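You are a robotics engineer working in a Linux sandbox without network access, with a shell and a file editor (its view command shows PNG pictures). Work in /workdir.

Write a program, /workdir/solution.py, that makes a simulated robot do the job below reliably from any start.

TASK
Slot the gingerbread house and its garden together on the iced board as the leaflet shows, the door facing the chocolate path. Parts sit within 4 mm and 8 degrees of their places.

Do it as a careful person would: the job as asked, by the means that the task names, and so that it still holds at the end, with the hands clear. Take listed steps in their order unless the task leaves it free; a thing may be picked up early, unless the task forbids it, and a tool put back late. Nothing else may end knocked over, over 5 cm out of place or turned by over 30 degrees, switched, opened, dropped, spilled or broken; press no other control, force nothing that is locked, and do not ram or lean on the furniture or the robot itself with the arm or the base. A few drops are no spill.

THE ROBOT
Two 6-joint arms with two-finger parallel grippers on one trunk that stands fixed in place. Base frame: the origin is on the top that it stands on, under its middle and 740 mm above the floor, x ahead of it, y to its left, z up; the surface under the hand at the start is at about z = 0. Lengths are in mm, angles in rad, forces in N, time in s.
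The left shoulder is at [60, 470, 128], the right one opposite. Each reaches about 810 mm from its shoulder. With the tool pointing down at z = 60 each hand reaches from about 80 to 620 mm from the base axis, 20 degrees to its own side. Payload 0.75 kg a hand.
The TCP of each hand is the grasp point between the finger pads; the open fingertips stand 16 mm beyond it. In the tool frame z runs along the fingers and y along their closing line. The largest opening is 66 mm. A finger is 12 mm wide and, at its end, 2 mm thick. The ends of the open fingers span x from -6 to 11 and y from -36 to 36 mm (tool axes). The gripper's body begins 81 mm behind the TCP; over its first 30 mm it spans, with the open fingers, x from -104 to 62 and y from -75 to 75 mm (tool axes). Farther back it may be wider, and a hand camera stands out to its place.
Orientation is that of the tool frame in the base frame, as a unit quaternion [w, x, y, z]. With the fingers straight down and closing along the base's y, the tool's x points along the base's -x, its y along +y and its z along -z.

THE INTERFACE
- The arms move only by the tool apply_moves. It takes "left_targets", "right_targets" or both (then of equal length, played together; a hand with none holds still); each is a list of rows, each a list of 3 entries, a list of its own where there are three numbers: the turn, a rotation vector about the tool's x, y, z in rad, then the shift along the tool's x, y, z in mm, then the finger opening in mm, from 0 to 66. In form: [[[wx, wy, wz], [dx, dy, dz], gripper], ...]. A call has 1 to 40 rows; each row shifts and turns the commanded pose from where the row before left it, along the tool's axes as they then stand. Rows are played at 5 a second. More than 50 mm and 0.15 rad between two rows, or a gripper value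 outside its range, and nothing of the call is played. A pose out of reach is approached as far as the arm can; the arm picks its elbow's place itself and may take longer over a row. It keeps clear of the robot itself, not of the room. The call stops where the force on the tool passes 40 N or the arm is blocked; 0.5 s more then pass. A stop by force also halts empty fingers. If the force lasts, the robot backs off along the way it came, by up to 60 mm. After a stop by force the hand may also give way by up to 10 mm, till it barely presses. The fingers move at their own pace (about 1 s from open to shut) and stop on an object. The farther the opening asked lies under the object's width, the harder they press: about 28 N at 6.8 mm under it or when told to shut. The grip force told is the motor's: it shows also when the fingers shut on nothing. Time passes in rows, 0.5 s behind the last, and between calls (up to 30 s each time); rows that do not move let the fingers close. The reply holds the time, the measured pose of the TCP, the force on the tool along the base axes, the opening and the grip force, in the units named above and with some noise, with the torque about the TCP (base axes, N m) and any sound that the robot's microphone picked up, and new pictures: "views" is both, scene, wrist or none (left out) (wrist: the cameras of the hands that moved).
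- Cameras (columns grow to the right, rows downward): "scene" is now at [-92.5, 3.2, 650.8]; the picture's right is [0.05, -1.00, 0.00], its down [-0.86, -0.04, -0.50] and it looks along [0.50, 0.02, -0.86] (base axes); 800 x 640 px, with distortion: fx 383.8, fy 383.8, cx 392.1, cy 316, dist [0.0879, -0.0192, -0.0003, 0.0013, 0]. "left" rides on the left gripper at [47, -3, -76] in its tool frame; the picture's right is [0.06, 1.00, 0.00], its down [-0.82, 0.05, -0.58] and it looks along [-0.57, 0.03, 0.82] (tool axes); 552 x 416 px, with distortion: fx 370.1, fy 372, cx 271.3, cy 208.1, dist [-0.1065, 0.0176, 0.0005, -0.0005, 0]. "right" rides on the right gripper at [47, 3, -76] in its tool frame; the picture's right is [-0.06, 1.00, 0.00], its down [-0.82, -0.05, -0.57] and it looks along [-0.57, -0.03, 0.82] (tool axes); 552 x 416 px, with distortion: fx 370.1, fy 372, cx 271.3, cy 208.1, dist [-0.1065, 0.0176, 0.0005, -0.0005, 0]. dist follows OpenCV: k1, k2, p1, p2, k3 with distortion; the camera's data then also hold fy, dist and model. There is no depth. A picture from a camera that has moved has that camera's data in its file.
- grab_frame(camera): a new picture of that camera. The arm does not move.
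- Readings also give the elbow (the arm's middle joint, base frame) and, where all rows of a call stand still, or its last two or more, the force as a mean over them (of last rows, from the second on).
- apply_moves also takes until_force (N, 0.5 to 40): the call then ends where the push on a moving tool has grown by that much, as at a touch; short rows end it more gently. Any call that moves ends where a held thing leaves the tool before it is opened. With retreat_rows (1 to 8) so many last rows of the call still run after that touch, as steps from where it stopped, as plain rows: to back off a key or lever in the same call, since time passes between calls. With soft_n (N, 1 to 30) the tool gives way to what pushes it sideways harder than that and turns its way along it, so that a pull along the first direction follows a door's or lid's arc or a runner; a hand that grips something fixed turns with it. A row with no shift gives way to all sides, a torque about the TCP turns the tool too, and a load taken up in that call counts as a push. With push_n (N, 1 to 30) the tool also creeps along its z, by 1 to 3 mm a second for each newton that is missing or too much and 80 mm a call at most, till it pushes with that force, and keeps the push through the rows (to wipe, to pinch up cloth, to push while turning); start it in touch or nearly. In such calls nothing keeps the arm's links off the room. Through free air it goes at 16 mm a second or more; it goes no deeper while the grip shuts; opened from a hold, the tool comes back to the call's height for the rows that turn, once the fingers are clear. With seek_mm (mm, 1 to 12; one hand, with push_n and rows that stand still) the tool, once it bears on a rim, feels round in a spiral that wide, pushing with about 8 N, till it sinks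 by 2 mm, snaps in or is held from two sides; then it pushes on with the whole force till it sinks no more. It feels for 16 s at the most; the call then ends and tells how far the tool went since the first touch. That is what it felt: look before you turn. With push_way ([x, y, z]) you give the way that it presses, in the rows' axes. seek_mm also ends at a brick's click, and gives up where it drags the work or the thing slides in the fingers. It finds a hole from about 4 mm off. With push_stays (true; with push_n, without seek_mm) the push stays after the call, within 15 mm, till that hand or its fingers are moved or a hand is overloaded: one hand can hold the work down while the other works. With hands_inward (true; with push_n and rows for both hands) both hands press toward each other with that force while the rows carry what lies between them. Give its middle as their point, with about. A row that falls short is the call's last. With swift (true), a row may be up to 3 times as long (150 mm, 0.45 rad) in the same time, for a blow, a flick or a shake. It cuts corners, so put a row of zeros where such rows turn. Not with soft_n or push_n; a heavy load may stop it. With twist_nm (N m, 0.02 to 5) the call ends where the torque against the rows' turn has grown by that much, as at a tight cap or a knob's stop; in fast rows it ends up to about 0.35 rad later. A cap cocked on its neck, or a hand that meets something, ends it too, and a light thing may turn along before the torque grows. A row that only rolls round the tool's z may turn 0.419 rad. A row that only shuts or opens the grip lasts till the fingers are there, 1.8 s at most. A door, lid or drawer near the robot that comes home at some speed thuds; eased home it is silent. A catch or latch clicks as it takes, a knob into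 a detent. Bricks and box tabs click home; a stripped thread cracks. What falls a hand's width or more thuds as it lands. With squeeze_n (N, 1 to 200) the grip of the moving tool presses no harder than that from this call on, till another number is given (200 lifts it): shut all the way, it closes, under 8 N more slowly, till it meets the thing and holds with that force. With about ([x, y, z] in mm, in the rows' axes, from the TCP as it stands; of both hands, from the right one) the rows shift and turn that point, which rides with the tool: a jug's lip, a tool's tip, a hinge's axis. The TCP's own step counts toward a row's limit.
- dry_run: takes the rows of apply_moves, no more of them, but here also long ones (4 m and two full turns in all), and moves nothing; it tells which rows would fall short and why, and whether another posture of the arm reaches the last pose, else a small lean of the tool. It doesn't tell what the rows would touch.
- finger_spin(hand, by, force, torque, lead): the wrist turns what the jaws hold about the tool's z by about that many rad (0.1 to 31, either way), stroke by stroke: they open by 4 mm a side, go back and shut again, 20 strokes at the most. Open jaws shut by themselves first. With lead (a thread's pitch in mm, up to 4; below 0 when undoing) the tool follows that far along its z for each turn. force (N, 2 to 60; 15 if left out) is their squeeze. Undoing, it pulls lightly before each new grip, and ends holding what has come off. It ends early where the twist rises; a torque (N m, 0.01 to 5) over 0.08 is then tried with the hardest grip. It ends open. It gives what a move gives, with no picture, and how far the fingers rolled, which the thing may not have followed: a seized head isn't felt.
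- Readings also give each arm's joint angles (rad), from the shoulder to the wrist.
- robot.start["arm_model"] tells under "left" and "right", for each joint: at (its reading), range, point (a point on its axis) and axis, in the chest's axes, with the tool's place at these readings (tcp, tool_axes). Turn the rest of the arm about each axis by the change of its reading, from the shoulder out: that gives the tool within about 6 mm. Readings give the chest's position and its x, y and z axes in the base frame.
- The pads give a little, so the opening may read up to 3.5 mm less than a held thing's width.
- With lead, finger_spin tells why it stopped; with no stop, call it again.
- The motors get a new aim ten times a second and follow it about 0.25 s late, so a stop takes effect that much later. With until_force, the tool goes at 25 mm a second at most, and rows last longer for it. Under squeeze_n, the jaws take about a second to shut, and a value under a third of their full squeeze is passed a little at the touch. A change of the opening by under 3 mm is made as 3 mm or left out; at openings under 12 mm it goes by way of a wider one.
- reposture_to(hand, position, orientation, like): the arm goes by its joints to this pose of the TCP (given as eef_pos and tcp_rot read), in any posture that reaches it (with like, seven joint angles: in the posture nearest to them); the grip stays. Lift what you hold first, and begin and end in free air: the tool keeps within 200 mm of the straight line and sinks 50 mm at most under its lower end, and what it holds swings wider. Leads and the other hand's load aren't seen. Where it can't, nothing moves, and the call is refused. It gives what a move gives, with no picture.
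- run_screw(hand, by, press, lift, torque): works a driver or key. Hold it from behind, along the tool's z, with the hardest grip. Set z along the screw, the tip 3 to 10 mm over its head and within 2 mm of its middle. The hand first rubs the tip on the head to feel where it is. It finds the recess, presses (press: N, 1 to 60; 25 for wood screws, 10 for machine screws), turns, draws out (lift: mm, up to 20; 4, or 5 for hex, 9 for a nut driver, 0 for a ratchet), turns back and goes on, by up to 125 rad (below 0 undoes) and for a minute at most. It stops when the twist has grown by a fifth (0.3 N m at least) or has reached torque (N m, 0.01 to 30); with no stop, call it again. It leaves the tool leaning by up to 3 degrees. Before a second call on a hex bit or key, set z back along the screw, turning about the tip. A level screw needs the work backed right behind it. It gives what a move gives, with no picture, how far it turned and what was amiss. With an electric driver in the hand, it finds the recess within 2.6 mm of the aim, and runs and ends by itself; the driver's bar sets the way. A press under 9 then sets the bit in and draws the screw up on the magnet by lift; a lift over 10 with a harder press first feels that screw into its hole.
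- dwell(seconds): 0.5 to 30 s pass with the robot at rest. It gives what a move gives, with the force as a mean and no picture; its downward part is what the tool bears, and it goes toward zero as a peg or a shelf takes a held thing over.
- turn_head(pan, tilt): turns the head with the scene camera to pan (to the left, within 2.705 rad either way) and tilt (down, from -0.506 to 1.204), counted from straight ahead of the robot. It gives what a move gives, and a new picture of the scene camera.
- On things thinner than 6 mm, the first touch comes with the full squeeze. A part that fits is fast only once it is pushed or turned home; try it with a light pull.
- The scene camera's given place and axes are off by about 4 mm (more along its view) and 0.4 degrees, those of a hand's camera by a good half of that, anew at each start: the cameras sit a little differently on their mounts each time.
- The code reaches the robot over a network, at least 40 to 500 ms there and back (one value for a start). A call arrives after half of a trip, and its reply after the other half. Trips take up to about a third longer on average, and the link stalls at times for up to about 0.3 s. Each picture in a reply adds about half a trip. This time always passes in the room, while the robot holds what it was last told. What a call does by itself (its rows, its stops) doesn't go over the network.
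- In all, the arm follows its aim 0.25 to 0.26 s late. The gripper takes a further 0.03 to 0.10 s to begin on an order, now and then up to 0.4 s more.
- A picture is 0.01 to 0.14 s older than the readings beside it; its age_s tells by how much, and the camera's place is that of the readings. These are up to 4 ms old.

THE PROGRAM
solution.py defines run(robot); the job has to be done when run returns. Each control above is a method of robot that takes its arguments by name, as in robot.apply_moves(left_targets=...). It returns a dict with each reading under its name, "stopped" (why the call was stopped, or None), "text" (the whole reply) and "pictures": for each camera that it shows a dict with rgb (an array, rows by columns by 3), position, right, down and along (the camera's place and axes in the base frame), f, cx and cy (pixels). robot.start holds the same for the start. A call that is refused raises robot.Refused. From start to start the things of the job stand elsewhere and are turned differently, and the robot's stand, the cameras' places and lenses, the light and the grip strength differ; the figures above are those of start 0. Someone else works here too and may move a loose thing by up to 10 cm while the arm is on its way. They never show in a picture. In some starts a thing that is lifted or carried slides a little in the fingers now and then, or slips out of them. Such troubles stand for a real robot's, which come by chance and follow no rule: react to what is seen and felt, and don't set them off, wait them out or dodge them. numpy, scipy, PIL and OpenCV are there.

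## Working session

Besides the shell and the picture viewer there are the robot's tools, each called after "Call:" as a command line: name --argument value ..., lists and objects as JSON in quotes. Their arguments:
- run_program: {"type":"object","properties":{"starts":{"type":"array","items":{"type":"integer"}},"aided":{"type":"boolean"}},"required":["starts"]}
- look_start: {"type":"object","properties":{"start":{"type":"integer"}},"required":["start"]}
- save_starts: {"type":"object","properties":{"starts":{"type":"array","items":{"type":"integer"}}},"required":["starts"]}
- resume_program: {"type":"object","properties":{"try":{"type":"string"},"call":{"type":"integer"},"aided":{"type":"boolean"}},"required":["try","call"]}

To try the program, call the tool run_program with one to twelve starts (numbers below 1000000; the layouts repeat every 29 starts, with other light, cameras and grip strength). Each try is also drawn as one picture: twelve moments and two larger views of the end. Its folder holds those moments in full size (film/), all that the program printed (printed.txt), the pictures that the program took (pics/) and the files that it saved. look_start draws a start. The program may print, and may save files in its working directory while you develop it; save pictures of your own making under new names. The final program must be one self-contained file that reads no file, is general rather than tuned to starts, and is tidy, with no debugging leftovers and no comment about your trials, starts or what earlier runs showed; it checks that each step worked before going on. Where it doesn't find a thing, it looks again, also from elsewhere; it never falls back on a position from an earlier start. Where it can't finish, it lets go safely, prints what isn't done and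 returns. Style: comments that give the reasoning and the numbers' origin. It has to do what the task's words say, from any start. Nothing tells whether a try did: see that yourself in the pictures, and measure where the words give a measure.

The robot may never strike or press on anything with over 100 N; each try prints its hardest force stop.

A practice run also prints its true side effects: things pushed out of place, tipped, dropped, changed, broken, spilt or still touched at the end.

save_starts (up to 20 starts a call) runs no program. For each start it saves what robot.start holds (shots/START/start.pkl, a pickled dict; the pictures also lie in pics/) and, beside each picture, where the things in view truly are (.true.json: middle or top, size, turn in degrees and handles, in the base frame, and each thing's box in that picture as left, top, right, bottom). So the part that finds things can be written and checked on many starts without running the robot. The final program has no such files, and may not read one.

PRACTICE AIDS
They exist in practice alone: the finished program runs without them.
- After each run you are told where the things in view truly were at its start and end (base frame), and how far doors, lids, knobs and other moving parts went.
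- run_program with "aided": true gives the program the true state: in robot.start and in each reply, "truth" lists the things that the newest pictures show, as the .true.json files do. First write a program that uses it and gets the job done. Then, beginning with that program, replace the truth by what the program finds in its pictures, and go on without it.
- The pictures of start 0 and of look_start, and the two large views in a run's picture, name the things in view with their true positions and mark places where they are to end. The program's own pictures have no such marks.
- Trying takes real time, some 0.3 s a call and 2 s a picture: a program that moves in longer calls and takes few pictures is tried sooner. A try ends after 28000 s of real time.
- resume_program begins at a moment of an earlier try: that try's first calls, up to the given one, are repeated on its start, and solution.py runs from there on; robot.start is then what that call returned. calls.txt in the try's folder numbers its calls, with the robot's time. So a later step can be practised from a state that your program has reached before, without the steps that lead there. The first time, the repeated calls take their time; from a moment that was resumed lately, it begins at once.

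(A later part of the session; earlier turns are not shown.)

```bash
cd /workdir; cat src/60_plan.py
```

```text
# --------------------------------------------------------------------------- keeping clear

FAR = 40.0      # gaps wider than this are all alike


def post(x, y, radius, height):
    return Solid((x - radius, -height, y - radius), (x + radius, 0, y + radius), [circle(x, y, radius)]), FLAT


# The table, the trunk, and the room's wall, which stands about 130 mm to the left of the left shoulder.
FURNITURE = [(Solid((-900, -900, -300), (900, 900, 0)), np.eye(4)), post(-30, 0, 60, 700),
             (Solid((-900, 585, 0), (900, 900, 900)), np.eye(4))]
SHOULDER_ZONES = [post(x, y, 115, 450) for x, y, _ in SHOULDER.values()]       # the robot refuses a hand in there


def gaps(points, radii, solids):
    """For each set of balls, the narrowest gap to any of the solids."""
    result = np.full(len(points), FAR)
    low, high = points.min(1) - np.max(radii), points.max(1) + np.max(radii)
    for solid, T in solids:
        centre, half = T[:3, :3] @ solid.middle + T[:3, 3], np.abs(T[:3, :3]) @ solid.half
        near = norm(np.maximum(np.maximum(low - centre, centre - high) - half, 0)) < np.maximum(result, 1e-9)
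        if near.any():
            local = (points[near] - T[:3, 3]) @ T[:3, :3]
            result[near] = np.minimum(result[near], (solid.distance(local) - radii).min(1))
    return result


def clearance(side, q, opening, solids, cargo=None):
    """For each set of joint angles, how near the arm comes to anything; cargo are points in the tool's axes."""
    *frames, tool = links(side, q)
    limbs = np.concatenate([apply(frame, balls) for frame, balls in zip(frames, LINK_BALLS)], 1)
    result = gaps(limbs, LINK_RADIUS, solids + FURNITURE)
    hand = hand_at(tool, opening)
    solids, split = solids + FURNITURE + SHOULDER_ZONES, 2 * len(FINGER_BALLS)
    groups = [(hand[:, :split], HAND_BALLS[:split, 3]), (hand[:, split:], HAND_BALLS[split:, 3])]
    for points, radii in groups + ([] if cargo is None else [(apply(tool, cargo), 1.0)]):
        result = np.minimum(result, gaps(points, radii, solids))
    return result


def plan_path(side, start, goal, gap_at, margin, random):
    """A path of straight lines in joint space that keeps margin; near its ends only what they keep themselves.
    It is the shortest way through a cloud of poses, whose lines are checked only when they are wanted."""
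    ends = np.array([start, goal])
    end_gaps = gap_at(ends)

    def clear(q):
        away = norm((q[:, None] - ends) * LEVER)
        return gap_at(q) >= np.minimum(margin, (end_gaps - 1 + margin / 100 * away).min(1))

    def line_clear(a, b):
        distance, turn = extent(side, a, b)
        q = np.linspace(a, b, int((distance + 130 * turn) / 12) + 3)[1:-1]
        return clear(q[len(q) // 8::4]).all() and clear(q).all()

    if line_clear(start, goal):
        return [start, goal]
    nodes, checked = ends, {(0, 1): False}
    tools, between = forward(side, ends)[:, None], forward(side, np.linspace(start, goal, 6)[1:-1])[:, None]
    steps = np.outer([30, 70, 130, 200], Z)
    fresh = np.concatenate([shift(steps) @ tools, tools @ shift(-steps), shift(steps) @ between]).reshape(-1, 4, 4)
    fresh = solve_joints(side, fresh)
    for spread in (0.25, 0.45, 0.7):
        fresh = np.vstack([fresh, start + random.random((30, 1)) * (goal - start) + random.normal(0, spread, (30, 6))])
        fresh = np.clip(fresh, JOINT_LOW + 0.2, JOINT_HIGH - 0.05)
        nodes, fresh = np.vstack([nodes, fresh[clear(fresh)]]), fresh[:0]
        lengths = norm((nodes[:, None] - nodes) * LEVER) + 40
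        for _ in range(60):
            for (i, j), good in checked.items():
                if not good:
                    lengths[i, j] = lengths[j, i] = 0
            came_from = dijkstra(lengths, indices=1, return_predecessors=True)[1]
            if came_from[0] < 0:
                break
            chain = [0]
            while chain[-1] != 1:
                chain.append(came_from[chain[-1]])
            for line in map(tuple, np.sort(np.column_stack([chain[:-1], chain[1:]]))):
                if line not in checked:
                    checked[line] = line_clear(*nodes[list(line)])
                if not checked[line]:
                    break
            else:
                return list(nodes[chain])
    return None


def viewpoints(arm, target, solids, distances, lowest):
    """Joint angles from which the arm's camera faces target, from all round and at least lowest degrees up.
    The target lies 22 degrees off the tool's axis, in the part of the picture that the fingers leave free."""
    azimuth, elevation, distance = grid(np.arange(0, 360, 24), np.arange(lowest, 80, 16), distances).T
    rays = -(rot(Z, azimuth * DEG) @ rot(Y, -elevation * DEG))[:, :, 0]
    eyes = pose(axes_from(rays, Z), target - rays * distance[:, None])
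    q = solve_joints(arm.side, eyes[:, None] @ spin(Z, np.arange(0, 360, 45)) @ spin(Y, 22) @ shift(-arm.camera[:3, 3]))
    effort = np.where(joint_room(q) > 0.05, norm((q - arm.q) * LEVER), np.inf)
    chosen = []
    for _ in range(3):      # the handiest roll that is clear
        rows = np.flatnonzero(np.isfinite(effort).any(1))
        best = effort[rows].argmin(1)
        good = clearance(arm.side, q[rows, best], 66, solids) >= min(arm.margin + 6, FAR)
        chosen += list(q[rows, best][good])
        effort[rows, best], effort[rows[good]] = np.inf, np.inf
    return np.reshape(chosen, (-1, 6))


# --------------------------------------------------------------------------- choosing grips
# A grip is the tool's pose in the part's axes, the width pinched, how far back
# along the tool the open fingers are clear of the part, and a cost.

GRIP = np.dtype([("T", float, (4, 4)), ("width", float), ("back", float), ("cost", float)])
SPARE = 7.0         # the fingers need to open at least so much beyond the part
TILTS = np.r_[np.arange(0, 360, 15), -22.5, -11, -6, 6, 11, 22.5] - 90


def way_out(shape, grips):
    """Sets how far each grip has to back off, and tells which fit the part, both shut and on that way."""
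    radii = np.where(HAND_SLIDE.any(1), 0, HAND_BALLS[:, 3] + 4)
    free = gaps(hand_at(grips["T"], grips["width"]), radii, shape.solids) > -1
    going, points = free.copy(), hand_at(grips["T"], grips["width"] + SPARE)
    for back in range(0, 121, 6):
        if going.any():
            gap = gaps(points[going] - back * grips["T"][going, None, :3, 2], radii, shape.solids)
            grips["back"][going], free[going] = back, gap > 1.5
            going[going] = (gap > 1.5) & (gap < 11)
    return free & ~going


@functools.cache
def all_grips(kind):
    """All round each pinch, most finely from above, and either way round."""
    grips = []
    for point, line, width, cost in kind.pinches:
        frames = pose(axes_from(line, Z if abs(line[2]) < 0.5 else X), point) @ spin(X, 90)
        frames = (frames @ spin(Y, TILTS))[:, None] @ spin(Z, [0, 180])
        for T in frames.reshape(-1, 4, 4) @ shift(-PINCH):
            grips.append((T, width, 0, cost))
            # For a part that lies on the table, the fingertips may pass its middle by under 3 mm only.
            down = unit(np.cross(line, Z)) * np.sign(np.cross(line, Z) @ T[:3, 2])
            if kind.can_lie and width != 8 and down @ T[:3, 2] > 0.5:
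                beyond = ((apply(T, FINGER_TIP) - point) @ down).max()
                grips.append((shift((2.7 - beyond) * down) @ T, width, 0, cost + 0.5))
    grips = np.array(grips, GRIP)
    grips = grips[way_out(kind.shape, grips)]
    grips["cost"] += grips["back"] / 100
    return grips


def reach_cost(side, kind, P, grips, slack=0.0):
    """The joint angles for holding a part at P by the grips, and a cost: for joints near their
    limits and for the twist that the part's weight puts on the pinch. Out of reach it is infinite."""
    tool = P @ grips["T"]
    q = solve_joints(side, tool)
    room = joint_room(q) + slack
    arm = apply(P, kind.shape.middle()) - apply(tool, PINCH)
    twisting = np.abs((np.cross(arm, Z) * tool[..., :3, 1]).sum(-1)) * kind.heft / 20
    return q, np.where(room > 0, 0.12 / (np.abs(room) + 0.05) + twisting, np.inf)


def dock_cost(side, kind, P, lift, grips, solids, slack=0.0):
    """The cost of each grip for taking up or setting down a part at P: the open hand
    must be able to come and go along its own axis, and the shut one along lift."""
    q, cost = reach_cost(side, kind, P, grips, slack)
    tool, gap = shift(3 * kind.lies(P) * Z) @ P @ grips["T"], np.full(len(grips), FAR)     # fingertips may touch the ground
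    for back, up in ((0, 0), (1, 0), (0, 1), (0.5, 0), (0, 0.5)):
        good = np.flatnonzero(np.isfinite(cost))
        if not len(good):
            break
        there = solve_joints(side, shift(up * lift) @ tool[good] @ shift(np.outer(-back * grips["back"][good], Z)))
        width = grips["width"][good]
        gap[good] = np.minimum(gap[good], clearance(side, there, width + (0 if up else SPARE), solids))
        fine = (joint_room(there) > -slack) & (np.abs(there - q[good]).max(1) < 0.9) & (gap[good] > 1 - 15 * slack)
        cost[good[~fine]] = np.inf
    return cost + 6 / (np.clip(gap, 0, 20) + 1)


# --------------------------------------------------------------------------- choosing routes
# Biscuit does not bear the squeeze of two hands at once. So where no single grip takes a part
# to its place, it stops over in a free slot of the board or on the table and is taken anew.

HOVER = 18.0        # how far over its first touch a part is held to be looked at
STOPOVER = 3.0      # what that costs: as much as a very tight grip
Route = collections.namedtuple("Route", "cost side grip target")        # the whole cost, and the first leg
NO_ROUTE = Route(np.inf, None, None, None)


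def lift_of(part):
    """The straight move that frees a part from where it rests."""
    return 28 * Z if part.place is None else (part.place.depth + HOVER) * part.T[:3, 2]


def place_costs(side, kind, goal, place, grips, solids, slack=0.0):
    """For each way round that the part can sit, the cost of each grip there."""
    return np.array([dock_cost(side, kind, goal @ turn, (place.depth + HOVER) * place.up(goal), grips, solids, slack)
                     for turn in kind.turns])


def flat_stops(room, part, firsts, lasts):
    """A few places on open table, or for a roof panel also on the board, that
    are in reach of the first grips, of the last ones, or of both."""
    kind, middle, board = part.kind, part.shape.middle(), room.board.solids()
    solids = solids_of(room.things(part, room.board)) + FURNITURE[1:] + SHOULDER_ZONES
    spots = grid(np.arange(100, 560, 25), np.arange(-360, 361, 30), [0])
    if part.name == "roof panel":
        spots[(np.abs(apply(inverse(room.board.T), spots)[:, :2]) < (125, 95)).all(1), 2] = BOARD_TOP
    spots = spots[gaps(spots[:, None] + 20 * Z, 0, solids) > 25]
    frames = (shift(spots)[:, None] @ spin(Z, np.arange(0, 360, 30))).reshape(-1, 4, 4)
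    rests = (np.array(kind.stable)[:, None] @ kind.turns @ shift(-middle)).reshape(-1, 4, 4)
    rests[:, 2, 3] -= apply(rests, part.shape.skin)[..., 2].min(1)

    def hope(rest, poses, side, grips):
        grips = grips[gaps(hand_at(rest @ grips["T"], grips["width"]), HAND_BALLS[:, 3], FURNITURE[:1]) > -1]
        grips = grips[np.argsort(grips["cost"])[:8]]
        return (reach_cost(side, kind, poses[:, None], grips)[1] + grips["cost"]).min(1, initial=99)

    poses, hopes = [], []
    for rest in rests:
        points = apply(frames @ rest, part.shape.skin[::1 + len(part.shape.skin) // 40])
        free = np.minimum(gaps(points, 0, solids), gaps(points, 0, board) + frames[:, 2, 3] * FAR)
        poses.append(frames[free > 10] @ rest)
        hopes.append([np.min([hope(rest, poses[-1], *option) for option in end.items()], 0) + 30 / free[free > 10]
                      for end in (firsts, lasts)])
    poses, (first, last), chosen = np.concatenate(poses), np.hstack(hopes), set()
    for cost, count in ((first + last, 6), (first, 3), (last, 3)):
        order = np.argsort(cost)[:min(300, (cost < 99).sum())]
        chosen.update(order[unlike(poses[order], part.shape, 45, count)])
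    return [Place(part.name, inverse(room.board.T) @ poses[k], 4, middle, flat=True) for k in chosen]


def find_route(room, part, place, aside=False):
    """The cheapest Route to the place; with aside, the cheapest that first lays the part on the table.
    A grip that has the part already is judged more leniently, so that a little play does not overturn the plan."""
    kind, solids, holder = part.kind, solids_of(room.things(part)), part.holder()
    grips = all_grips(kind)

    def docking(target, more=()):
        goal = target.goal(room.board)
        return np.array([place_costs(side, kind, goal, target, grips, solids + solids_of(more)).min(0) for side in SHOULDER])

    def first_leg(target, dock, onward):
        if holder:
            cost = place_costs(holder.side, kind, target.goal(room.board), target, holder.held_by(), solids, 0.06).min()
            return Route(cost + onward, holder.side, holder.grip, target)
        arm, index = np.unravel_index((leaving + dock).argmin(), dock.shape)
        return Route((leaving + dock).min() + onward, list(SHOULDER)[arm], grips[index], target)

    def feasible(costs):
        options = {side: grips.copy() for side in SHOULDER}
        for side, cost in zip(SHOULDER, costs):
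            options[side]["cost"] = cost
        return {side: option[np.isfinite(option["cost"])] for side, option in options.items()}

    arriving = docking(place, room.forerunners(place) if aside else ())
    if holder:
        firsts = {holder.side: holder.held_by()}
    else:
        leaving = np.array([dock_cost(side, kind, part.T, lift_of(part), grips, solids) for side in SHOULDER]) + grips["cost"]
        firsts = feasible(leaving)
    routes, stops, docks = [NO_ROUTE] + [first_leg(place, arriving, 0)] * (not aside), [], []
    # Stopovers are sought only while the best route costs more than any through them would.
    for flat, enough in ((False, 99 if holder else 6), (True, 99 if holder else 7 + 3 * (part.name not in LOOSE))):
        if min(route.cost for route in routes) < enough or not any(map(len, firsts.values())):
            break
        stops += flat_stops(room, part, firsts, feasible(arriving + grips["cost"])) if flat else room.free_slots(part)
        docks += [docking(stop) for stop in stops[len(docks):]]
        if stops:
            # A biscuit that stands on its edge may topple, so that costs twice.
            fees = np.array([STOPOVER * (1 + (stop.flat and part.name not in LOOSE)) for stop in stops])
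            legs = (np.array(docks)[:, None] + docks + grips["cost"]).min((2, 3))
            onward = fees + (docks + arriving + grips["cost"]).min((1, 2))
            for _ in range(2):
                onward = np.minimum(onward, fees + (legs + onward).min(1))
            routes += [first_leg(stop, dock, min(cost, 50) if aside else cost)
                       for stop, dock, cost in zip(stops, docks, onward) if stop.flat or not aside]
    return min(routes, key=lambda route: route.cost)


# --------------------------------------------------------------------------- making room
# A part that lies hemmed in is freed by a level stroke of the shut fingertips.

Stroke = collections.namedtuple("Stroke", "merit side tool move")       # tool is the pose in which it begins
NO_STROKE = Stroke(-np.inf, None, None, None)


def best_stroke(room, tips, move, *pushed):
    """The roomiest way of making this move from one of these places of the fingertips, the best of which come first.
    The fingers taper, so they find their way into a gap that is a millimetre too tight."""
    index, roll, azimuth, lean = grid(range(len(tips)), np.arange(0, 360, 90), np.arange(0, 360, 45), [0, 12, 24]).T
    along = pose(axes_from(Z, move), tips[index.astype(int)])
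    tools = along @ spin(Z, azimuth) @ spin(Y, 180 - lean) @ spin(Z, azimuth + roll) @ shift(-FINGER_TIP.mean(0))
    course = shift(np.linspace(0, move, int(norm(move) / 25) + 2))[:, None] @ tools
    course = np.concatenate([course[:1] @ shift(-60 * Z), course, course[-1:] @ shift(-60 * Z)])
    strokes = [NO_STROKE]
    for side in SHOULDER:
        q = solve_joints(side, course)
        good = np.flatnonzero((joint_room(q) > 0.08).all(0) & (np.ptp(q, axis=0) < 1.2).all(1))
        if len(good):
            gap = np.min([clearance(side, q[step, good], 0, solids_of(room.things(*pushed * (step > 1))))
                          for step in range(len(q))], 0)
            merit = np.where(gap > -1, 4 * np.minimum(gap, 4) - lean[good] / 6 - index[good], -np.inf)
            strokes.append(Stroke(merit.max(), side, tools[good[merit.argmax()]], move))
    return max(strokes, key=lambda stroke: stroke.merit)


def find_shove(room, part):
    """The Stroke that pushes the tray 20 to 35 mm away from a part beside it. That is done
    only once along each of its sides, so it stays within the 50 mm that the task allows."""
    tray, box = room.tray, room.tray.shape.solids[0][0]
    beside = (apply(inverse(tray.T), part.middle()) - box.middle)[:2]
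    axis = np.argmax(np.abs(beside) - box.half[:2])
    way, along = -np.sign(beside[axis]) * tray.T[:3, axis], tray.T[:3, 1 - axis]
    if not -10 < abs(beside[axis]) - box.half[axis] < 40 or any(abs(way @ done) > 0.7 for done in room.shoves):
        return NO_STROKE
    # The tips go 7 mm below the tray's top, 8 mm from its edge; the nearer its middle, the less it turns.
    edge = apply(tray.T, box.middle) - (box.half[axis] + 8) * way + 2 * Z
    return best_stroke(room, edge + np.outer(sorted(range(-75, 76, 15), key=abs), along), 40 * way, tray, *room.riders(tray))


def find_sweep(room, part):
    """The Stroke that sweeps a lying part into the open, with the tips 4 mm over its ground. What trails
    30 mm behind its middle needs room as well, and every 12 mm of the way cost as much as one of room."""
    skin, spot = apply(part.T, part.shape.skin), apply(part.T, part.kind.spot)
    spot[2] = room.relief(part)(spot) + 4
    walls = solids_of(thing for thing in room.things(part) if apply(thing.T, thing.shape.skin)[:, 2].max() > spot[2])
    ways, lengths = rot(Z, np.arange(0, 360, 3) * DEG) @ X, np.arange(0, 221, 10)
    free = gaps((spot + ways[:, None] * lengths[:, None]).reshape(-1, 1, 3), 0, walls + FURNITURE[1:] + SHOULDER_ZONES)
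    free = free.reshape(len(ways), -1)
    passable = np.logical_and.accumulate(free > np.minimum(free[0, 0] - 1.5 + lengths / 4, 14), 1)
    merit = np.where(passable & (lengths >= 30), free + np.roll(free, 3, 1) - lengths / 12, -np.inf)
    strokes = [NO_STROKE]
    for row in np.arange(0, 120, 10) + merit.max(1).reshape(-1, 10).argmax(1):      # the best of every 30 degrees
        if np.isfinite(merit[row].max()):
            way, aside = ways[row], np.cross(Z, ways[row])
            behind = 14 - ((skin - spot) @ way)[np.abs((skin - spot) @ aside) < 14].min()
            tips = spot - behind * way + np.outer([0, -3, 3], aside)
            stroke = best_stroke(room, tips, (behind - 15 + lengths[merit[row].argmax()]) * way, part)
            strokes.append(stroke._replace(merit=stroke.merit + merit[row].max()))
    return max(strokes, key=lambda stroke: stroke.merit)
```

```bash
cd /workdir; cat src/80_job.py
```

```text
# --------------------------------------------------------------------------- building

IN_HAND = (3, 1.5, 3), (3, 5, 3)        # mm and degrees by which a part may have moved in the fingers
HOPS = [(0, 0), (0, 0), (0, 1.5), (0, -1.5), (1.5, 0), (-1.5, 0)]     # mm aside for each try at a slot


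class Descent:
    """A held part's way down into its place, by the latest measure of both."""

    def __init__(self, arm, place, board):
        self.arm, self.part, self.place, self.board = arm, arm.load, place, board
        self.up, self.top = place.up(place.goal(board)), place.depth + HOVER
        self.brink = min(self.top - 6, place.entry + 12)        # the height at which it is lined up

    def point(self):
        return apply(self.part.local, self.place.point)

    def tool(self, height, move=np.eye(4)):
        """The tool's pose with the part so high over its place, and moved so in its own axes."""
        return shift(height * self.up) @ self.place.goal(self.board) @ move @ inverse(self.part.local)

    def miss(self):
        return self.arm.miss(self.tool(0), self.point())

    def rise_to(self, height):
        self.arm.slide(shift((height + self.miss() @ self.up) * self.up) @ self.arm.T, self.point(), self.up, 7)

    def sink(self, height, move):
        return self.arm.slide(self.tool(height, move), self.point(), -self.up, 5, self.place.entry - height)

    def straight(self, aside):
        self.arm.settle(self.tool(self.brink, aside), self.point(), self.up)
        self.sink(0, aside)

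    def corner_first(self, aside, tilt):
        """A slot leaves 0.5 mm at each end. A long foot that meets the bevel there swings in the fingers toward
        that end and jams. So the low corner goes 4 mm below the bevel, 2.5 mm from its end, and then up against it."""
        arm, point, height = self.arm, self.point(), SLOT_DEPTH - BEVEL
        sense, drop = np.sign(tilt), self.part.kind.foot / 2 * np.sin(abs(tilt) * DEG)
        short, long = (aside @ shift(along * sense * X) @ spin(Y, tilt) for along in (-2, 1.5))
        arm.settle(self.tool(self.brink, short), point, self.up)
        if arm.slide(self.tool(height, short), point, -self.up, 5, BEVEL + drop) > 2.5:
            return
        arm.slide(self.tool(height, long), point, sense * self.place.goal(self.board)[:3, 0], 3)
        # As the part comes level the hand turns on by 3 mm at the foot, which keeps the corner against that end.
        pinch = apply(inverse(self.part.local), PINCH)

        def swing(share):
            return shift(pinch) @ pose(rot(Y, -3 * share * sense / pinch[2])) @ shift(-pinch)

        def levelled(share):
            return aside @ shift((1.5 - share) * sense * X) @ spin(Y, (1 - share) * tilt) @ swing(share)

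        ends = np.array([self.tool(height, long), self.tool(4, levelled(1))])
        turns = norm(turn_of(inverse(ends[0]) @ ends[1])), np.ptp(solve_joints(arm.side, ends), axis=0).max()
        for share in np.linspace(0, 1, int(max(turns[0] / 2, turns[1] / 3) / DEG) + 2)[1:]:     # 2 degrees, or 3 in a joint
            arm.nudge(self.tool(height + share * (4 - height), levelled(share)), point, self.up, 0)
        self.sink(0, levelled(1))
        self.part.T = self.part.T @ inverse(swing(1))


class Builder(Team):
    """Takes parts and slots them in."""

    def stand_off(self, arm, tool, least, opening, solids):
        """How far back along its axis the hand begins or ends a straight run to tool:
        least mm, or up to 42 more where that is farther from other things."""
        backs = least + np.arange(0, 43, 6)
        q = solve_joints(arm.side, tool @ shift(np.outer(-backs, Z)))
        gap = np.where(joint_room(q) > 0, clearance(arm.side, q, opening, solids), -FAR)
        passable = np.minimum.accumulate(gap) >= min(gap[0], 6) - 1
        return backs[np.argmax(np.minimum(gap, 22) * passable - 99 * ~passable)]

    def opening_for(self, arm, part, grip):
        """As wide as the neighbours allow, so that the fingers pass the part with room to spare."""
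        q = solve_joints(arm.side, part.T @ grip["T"] @ shift(np.outer([0, -0.5, -1], grip["back"] * Z)))
        solids = self.obstacles(arm, part)
        options = np.minimum(grip["width"] + SPARE + np.array([0, 3, 6, 10]), 66)
        gap = np.array([clearance(arm.side, q, opening, solids).min() for opening in options])
        return options[np.argmax(np.minimum(gap, (options - grip["width"]) / 2) + options / 100)]

    def take(self, arm, part, grip):
        """Looks at a resting part from close by, grips it and lifts it."""
        room, tool = self.room, part.T @ grip["T"]
        self.make_way(arm, solve_joints(arm.side, np.array([tool, shift(lift_of(part)) @ tool])))
        opening = self.opening_for(arm, part, grip)
        back = self.stand_off(arm, tool, grip["back"], opening, self.obstacles(arm))
        self.go(arm, solve_joints(arm.side, tool @ shift(-back * Z)), opening)
        views = [self.look(arm)]
        if part.parent in (room.rack, room.tray):
            room.refit(views, part.parent)
        if not self.pinpoint(views, part, shift(part.middle()), (2.5, 2.5, 1), 2.5):
            room.lose(part)
            raise Trouble(f"the {part.name} is not where it was")
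        # Beside a flat part the fingertips go right down to the ground, and may well meet it early.
        flat = part.kind.lies(part.T)
        tool = shift(-2.5 * flat * Z) @ part.T @ grip["T"]
        way, lift, arm.grip = tool[:3, 2], lift_of(part), grip
        arm.settle(tool @ shift(-back * Z), PINCH, way)
        if arm.slide(tool, PINCH, way, 10, grip["back"] - 8) < 4 + 5 * flat:
            arm.grasp(grip["width"])
        if not grip["width"] - 4.5 < arm.gap < grip["width"] + 3:
            arm.set_opening(opening)
            self.back_off(arm)
            raise Trouble(f"the fingers missed the {part.name}")
        room.pick(part, arm)
        if arm.slide(shift(lift) @ arm.T, PINCH, unit(lift), 7) > 6:
            self.let_go(arm)
            raise Trouble(f"the {part.name} does not come free")

    def let_go(self, arm):
        part, arm.load = arm.load, None
        self.room.note(part)
        grip = arm.grip.copy()
        grip["T"] = inverse(part.T) @ arm.T
        arm.set_opening(self.opening_for(arm, part, grip))
        self.back_off(arm)

    def back_off(self, arm):
        """Draws the open fingers straight back from a part."""
        back = self.stand_off(arm, arm.T, arm.grip["back"], arm.opening, self.obstacles(arm))
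        arm.slide(arm.T @ shift(-back * Z), PINCH, -arm.T[:3, 2], 10)
        arm.grip = None

    def measure(self, views, part, place, frame, shifts, turns):
        """Finds the part and those it sits on, all relative to the board as the same pictures show it.
        A camera that does not see the board may be some mm astray, so it is first lined up by the part."""
        room, anchors = self.room, place.bearers()
        firm = [view for view in views if self.register(view)] or list(views)
        doubts = [camera_doubt(view) for view in firm] + [Doubt(a, shift(a.middle()), 0.7, 0.7) for a in anchors]
        if anchors:
            fit(firm, [room.board] + anchors, room.things(), doubts)
        if not self.pinpoint(firm, part, frame, shifts, turns):
            return False
        loose = [view for view in views if view not in firm and self.line_up(view, part)]
        firm, doubts = firm + loose, doubts + [Doubt(view, view.T, 3, 0.3) for view in loose]
        fit(firm, [part, room.board] + anchors, room.things(), doubts + [Doubt(part, frame, shifts, turns)])
        return True

    def watch(self, arm, part, place, count, keep_clear, shifts, turns):
        """Measures a part at its place by this hand's picture and count of the other hand's, or more if need be."""
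        landmarks = [self.room.board] + place.bearers()
        frame = arm.T @ shift(PINCH) if arm.load else shift(part.middle())
        views = [self.look(arm)]
        for more in (count, 1, 1):
            views = self.observe(self.other(arm), part, more, landmarks, views, keep_clear)
            if self.measure(views, part, place, frame, shifts, turns):
                return
        raise Trouble(f"the {part.name} is not seen where it should be")

    def tilt_for(self, way):
        """The tilt in degrees, to the roomier side, that puts the corners of a long foot
        up to 8.6 mm apart in height; 0 where the part is to go in straight."""
        arm, part, place = way.arm, way.part, way.place
        pinch = apply(inverse(part.local), PINCH)
        if place.flat or place.anchors or part.kind.foot < 40 or arm.grip["width"] != 8 or pinch[2] < 25:
            return 0
        tilts = np.array([-1, 1]) * min(8.6 / part.kind.foot / DEG, 8)
        q = solve_joints(arm.side, way.tool(SLOT_DEPTH - BEVEL, spin(Y, tilts)))
        space = np.minimum(clearance(arm.side, q, arm.gap, solids_of(self.room.things(part))), 100 * joint_room(q) + 6)
        # Near a straight elbow or wrist, joints have to undo each other's moves, and the foot would lurch in the slot.
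        space *= (q[:, 2] > 1) & (q[:, 4] > 0.55)
        return tilts[space.argmax()] * (space.max() > 1)

    def insert(self, arm, place):
        """Holds the part over its place, has the other hand look at it from two sides, and lowers it."""
        room, part = self.room, arm.load
        goal = place.goal(room.board)
        costs = place_costs(arm.side, part.kind, goal, place, arm.held_by(), solids_of(room.things(part)), 0.06)
        if np.isinf(costs).all():
            raise Trouble(f"the {part.name} cannot be put there by this grip")
        part.T = part.T @ part.kind.turns[costs.argmin()]
        way = Descent(arm, place, room.board)
        tilt = self.tilt_for(way)
        course = solve_joints(arm.side, np.array([way.tool(way.top), way.tool(0), way.tool(way.brink, spin(Y, tilt)),
                                                  way.tool(0) @ shift(-(arm.grip["back"] + 30) * Z)]))
        self.make_way(arm, course)
        self.go(arm, course[0])
        sweep = [solid for q in course[1:] for solid in arm_solids(arm.side, q, arm.gap + 17)] + part.solids(goal)
        self.watch(arm, part, place, 2, sweep, *IN_HAND)
        try:
            entered = False
            for attempt, hop in enumerate(HOPS):
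                aside = shift(np.r_[hop, 0] * (not place.flat))
                if entered:
                    way.sink(0, np.eye(4))
                elif tilt and attempt % 2 == 0:
                    way.corner_first(aside, tilt)
                else:
                    way.straight(aside)
                self.watch(arm, part, place, 1, sweep, 1.5, 3)
                # Where try after try ends alike, the measure is more likely to be off than the part.
                short = way.miss() @ -way.up
                if short < min(2 + 2 * attempt, 4.5) and norm(way.miss()) < (4 + attempt if place in room.places else 8):
                    break
                # Once it has entered, it may only have slid in the fingers.
                entered = not entered and short < place.entry - 4 and arm.askew(way.tool(0)) < 3.5
                if not entered:
                    way.rise_to(way.brink)
                    self.watch(arm, part, place, 2, sweep, 1.5, 3)
            else:
                raise Trouble(f"the {part.name} does not go in")
        except Trouble:
            way.rise_to(way.top)
            raise
        self.let_go(arm)
        if not self.measure([self.look(arm), self.look(self.other(arm))], part, place, shift(part.middle()), 1.5, 2):
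            room.lose(part)
            raise Trouble(f"the {part.name} did not stay where it was put")
        room.note(part)

    def find_in_hand(self, arm):
        """Seeks the held part, also however it may have swung about the pinch, and tells if it was seen.
        The arms may disagree by some mm, so each guess is judged with the other one's camera lined up by it."""
        part, pinch, others = arm.load, arm.T @ shift(PINCH), self.room.things(arm.load)
        views = self.observe(self.other(arm), part, 2, views=[self.look(arm)], distances=(200, 260))
        moves = shift(grid(np.arange(-12, 13, 4), [0], np.arange(-12, 25, 4)))[:, None] @ spin(Y, np.arange(0, 360, 6))
        rolls = spin(Z, np.arange(0, 180, 30) if part.name == "lollipop" else [0])
        poses = ((pinch @ moves @ inverse(pinch) @ part.T).reshape(-1, 1, 4, 4) @ rolls).reshape(-1, 4, 4)
        before, results = part.T, []
        hunt(views, part, others, poses, 2.5, 5, np.inf)
        for favour, part.T in ((0.05, before), (0, part.T)):
            own, *helpers = map(copy.copy, views)
            locate([own], part, others, Doubt(part, pinch, *IN_HAND))
            doubts = [Doubt(view, view.T, 3, 0.3) for view in helpers if self.line_up(view, part)]
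            fit([own, *helpers], [part], others, doubts + [Doubt(part, pinch, *IN_HAND)])
            results.append((joint_support([own, *helpers], part, others) + favour, part.T))
        support, T = max(results, key=lambda result: result[0])
        part.T = T if support > 0.52 else before
        return support > 0.52

    def lay_down(self, arm):
        """Lowers whatever the hand holds to 2 mm over open table, and lets go."""
        solids = self.obstacles(arm)
        spots = grid(np.arange(110, 540, 25), np.arange(-360, 361, 30), [30])
        free = gaps(spots[:, None], 50, solids + FURNITURE[1:] + SHOULDER_ZONES)
        tools = pose(rot(Z, np.arange(4) * np.pi / 2) @ np.diag([-1., 1, -1]), spots[:, None] + 110 * Z)
        high, low = (solve_joints(arm.side, shift(-down * Z) @ tools).reshape(-1, 6) for down in (0, 120))
        cost = norm((high - arm.q) * LEVER) / 50 - np.repeat(free, 4)
        best = np.argmin(np.where(np.minimum(joint_room(high), joint_room(low)) > 0.05, cost, np.inf))
        self.go(arm, high[best])
        lowest = min(apply(arm.load.T, arm.load.shape.skin)[:, 2].min(), apply(arm.T, FINGER_TIP)[:, 2].min())
        arm.slide(shift((2 - lowest) * Z) @ arm.T, PINCH, -Z, 5)
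        self.room.lose(arm.load)
        arm.load = arm.grip = None
        arm.set_opening(66)
        arm.travel([arm.q, high[best]])

    def dislodge(self, part):
        """Makes room round a lying part that no grip gets at, and tells if there was a way to try that."""
        room = self.room
        shove = find_shove(room, part)
        stroke = find_sweep(room, part) if shove is NO_STROKE else shove
        if stroke is NO_STROKE:
            return False
        arm, down, way = self.arms[stroke.side == "right"], stroke.tool[:3, 2], unit(stroke.move)
        self.go(arm, solve_joints(arm.side, stroke.tool @ shift(-60 * Z)), 0)
        arm.settle(stroke.tool @ shift(-60 * Z), PINCH, down)
        try:
            arrived = arm.slide(stroke.tool, PINCH, down, 8, 22) < 4
            if arrived and stroke is shove:
                # The tray takes more force than small steps build up, so this is one move.
                start = arm.T
                room.shoves.append(way)
                arm.travel(solve_joints(arm.side, shift(np.linspace(0, stroke.move, 5)) @ start))
                room.tray.T = shift((-arm.miss(start, PINCH) @ way - 4) * way) @ room.tray.T
            elif arrived:
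                arm.slide(shift(stroke.move) @ stroke.tool, PINCH, way, 10)
        finally:
            arm.slide(shift(-4 * way) @ arm.T, PINCH, -way, 4)
            arm.slide(arm.T @ shift(-60 * Z), PINCH, -down, 10)
            room.lose(part)
        return True

    def carry(self, place, parts, aside=False):
        """Takes the handiest of these parts one leg along its route to the place."""
        held = [arm.load for arm in self.arms if arm.load]
        routes = [(find_route(self.room, part, place, aside), part) for part in held or parts]
        route, part = min(routes, key=lambda option: option[0].cost, default=(NO_ROUTE, None))
        if route is NO_ROUTE:
            if held:
                self.lay_down(part.holder())
            elif not any(self.dislodge(part) for part in parts if part.kind.lies(part.T)):
                raise Trouble(f"no {place.name} can be brought to its place")
            return self.survey()
        arm = self.arms[route.side == "right"]
        if not held:
            self.take(arm, part, route.grip)
        self.insert(arm, route.target)

    def recover(self):
        """Gets the hands out of wherever they stopped and looks at everything anew."""
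        for arm in self.arms:
            if arm.load:
                arm.rest(5)
                if arm.gap < arm.grip["width"] / 2:
                    self.room.lose(arm.load)
                    arm.load = None
            if arm.grip is not None and not arm.load:
                arm.set_opening(min(max(arm.opening, arm.grip["width"] + SPARE), 66))
                self.back_off(arm)
        self.find_fittings()
        for arm in self.arms:
            if arm.load and not self.find_in_hand(arm):
                self.lay_down(arm)
        self.survey()

    def persist(self, finished, step):
        """Repeats a step till its aim is reached or it has gone wrong four times, and ends with empty hands."""
        troubles, upset = 0, False
        for _ in range(12):
            try:
                if upset or self.misplaced(self.overview()):
                    self.recover()
                upset = False
                if troubles >= 4:
                    for arm in self.arms:
                        if arm.load:
                            self.lay_down(arm)
                    return
                if not finished():
                    step()
                if finished():
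                    return
            except Trouble as trouble:
                print(f"Trying again: {trouble}.")
                troubles, upset = troubles + 1, True

    def clear_board(self):
        """Lollipops that have fallen on or beside the board are laid aside while a hand can still get at them."""
        room = self.room
        place = next(place for place in room.places if place.name == "lollipop")

        def strays():
            return [part for part in room.parts if part.name == place.name and part.known and room.in_the_way(part)]

        for count in reversed(range(len(strays()))):
            self.persist(lambda: len(strays()) <= count, lambda: self.carry(place, strays(), aside=True))

    def fill(self, place):
        room = self.room
        earlier = room.places[:room.places.index(place)]

        def spares():
            return [part for part in room.parts if part.name == place.name and part.known and part.place not in earlier]

        # A part that bears others stays where it is.
        self.persist(lambda: place.done(room.board) or not place.ready() or place.part and room.bears(place),
                     lambda: self.carry(place, [place.part] if place.part else spares()))

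    def inspect(self):
        """Measures all that is on the board once more, since later work may have knocked it.
        Each part has to be in two pictures; what seems amiss in them gets three closer ones."""
        room, views = self.room, []
        for place in [place for place in room.places if place.part]:
            part = place.part
            sights = [view for view in views if len(view.visible_marks(part, room.things())) > 30][-3:]
            for count, distances, doubt in ((2 - len(sights), (230, 290), 1.5), (3, (150, 210), 3)):
                if count > 0:
                    sights = self.observe(self.nearest_arm(part.middle()), part, count, [room.board], sights, (), distances)
                    views += [view for view in sights if view not in views]
                seen = self.measure(sights, part, place, shift(part.middle()), doubt, 1.5 * doubt)
                if seen and place.done(room.board):
                    break
            else:
                if seen:
                    room.note(part)
                elif not room.bears(place) and sum(view.support(part, room.things())[1] for view in sights) > 60:
                    room.lose(part)

    def build(self):
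        """Goes through the leaflet, and again for what could not be done or has come undone."""
        room = self.room
        retry(self.begin)
        retry(self.survey)
        room.put_in_order()
        self.clear_board()
        for _ in range(3):
            for step in room.steps:
                for place in 2 * step:      # what was hemmed in may be free once the rest of its step is done
                    if not place.done(room.board):
                        self.fill(place)
            retry(self.recover)
            retry(self.inspect)
            if all(place.done(room.board) for place in room.places):
                return

    def withdraw(self):
        """Ends with empty hands, well clear of the work."""
        for arm in self.arms:
            with contextlib.suppress(Trouble):
                if arm.load:
                    retry(self.lay_down, arm)
                retry(self.go, arm, PARK[arm.side], 66)


def retry(step, *arguments):
    for _ in range(2):
        try:
            return step(*arguments)
        except Trouble as trouble:
            print(f"Trying again: {trouble}.")
    return step(*arguments)


def run(robot):
    builder = Builder(robot)
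    try:
        builder.build()
    except Trouble as trouble:
        print(f"Giving up: {trouble}.")
    builder.withdraw()
    missing = [place.name for place in builder.room.places if not place.done(builder.room.board)]
    print("Not in place: " + ", ".join(missing) + "." if missing else "The house and its garden are built.")
```

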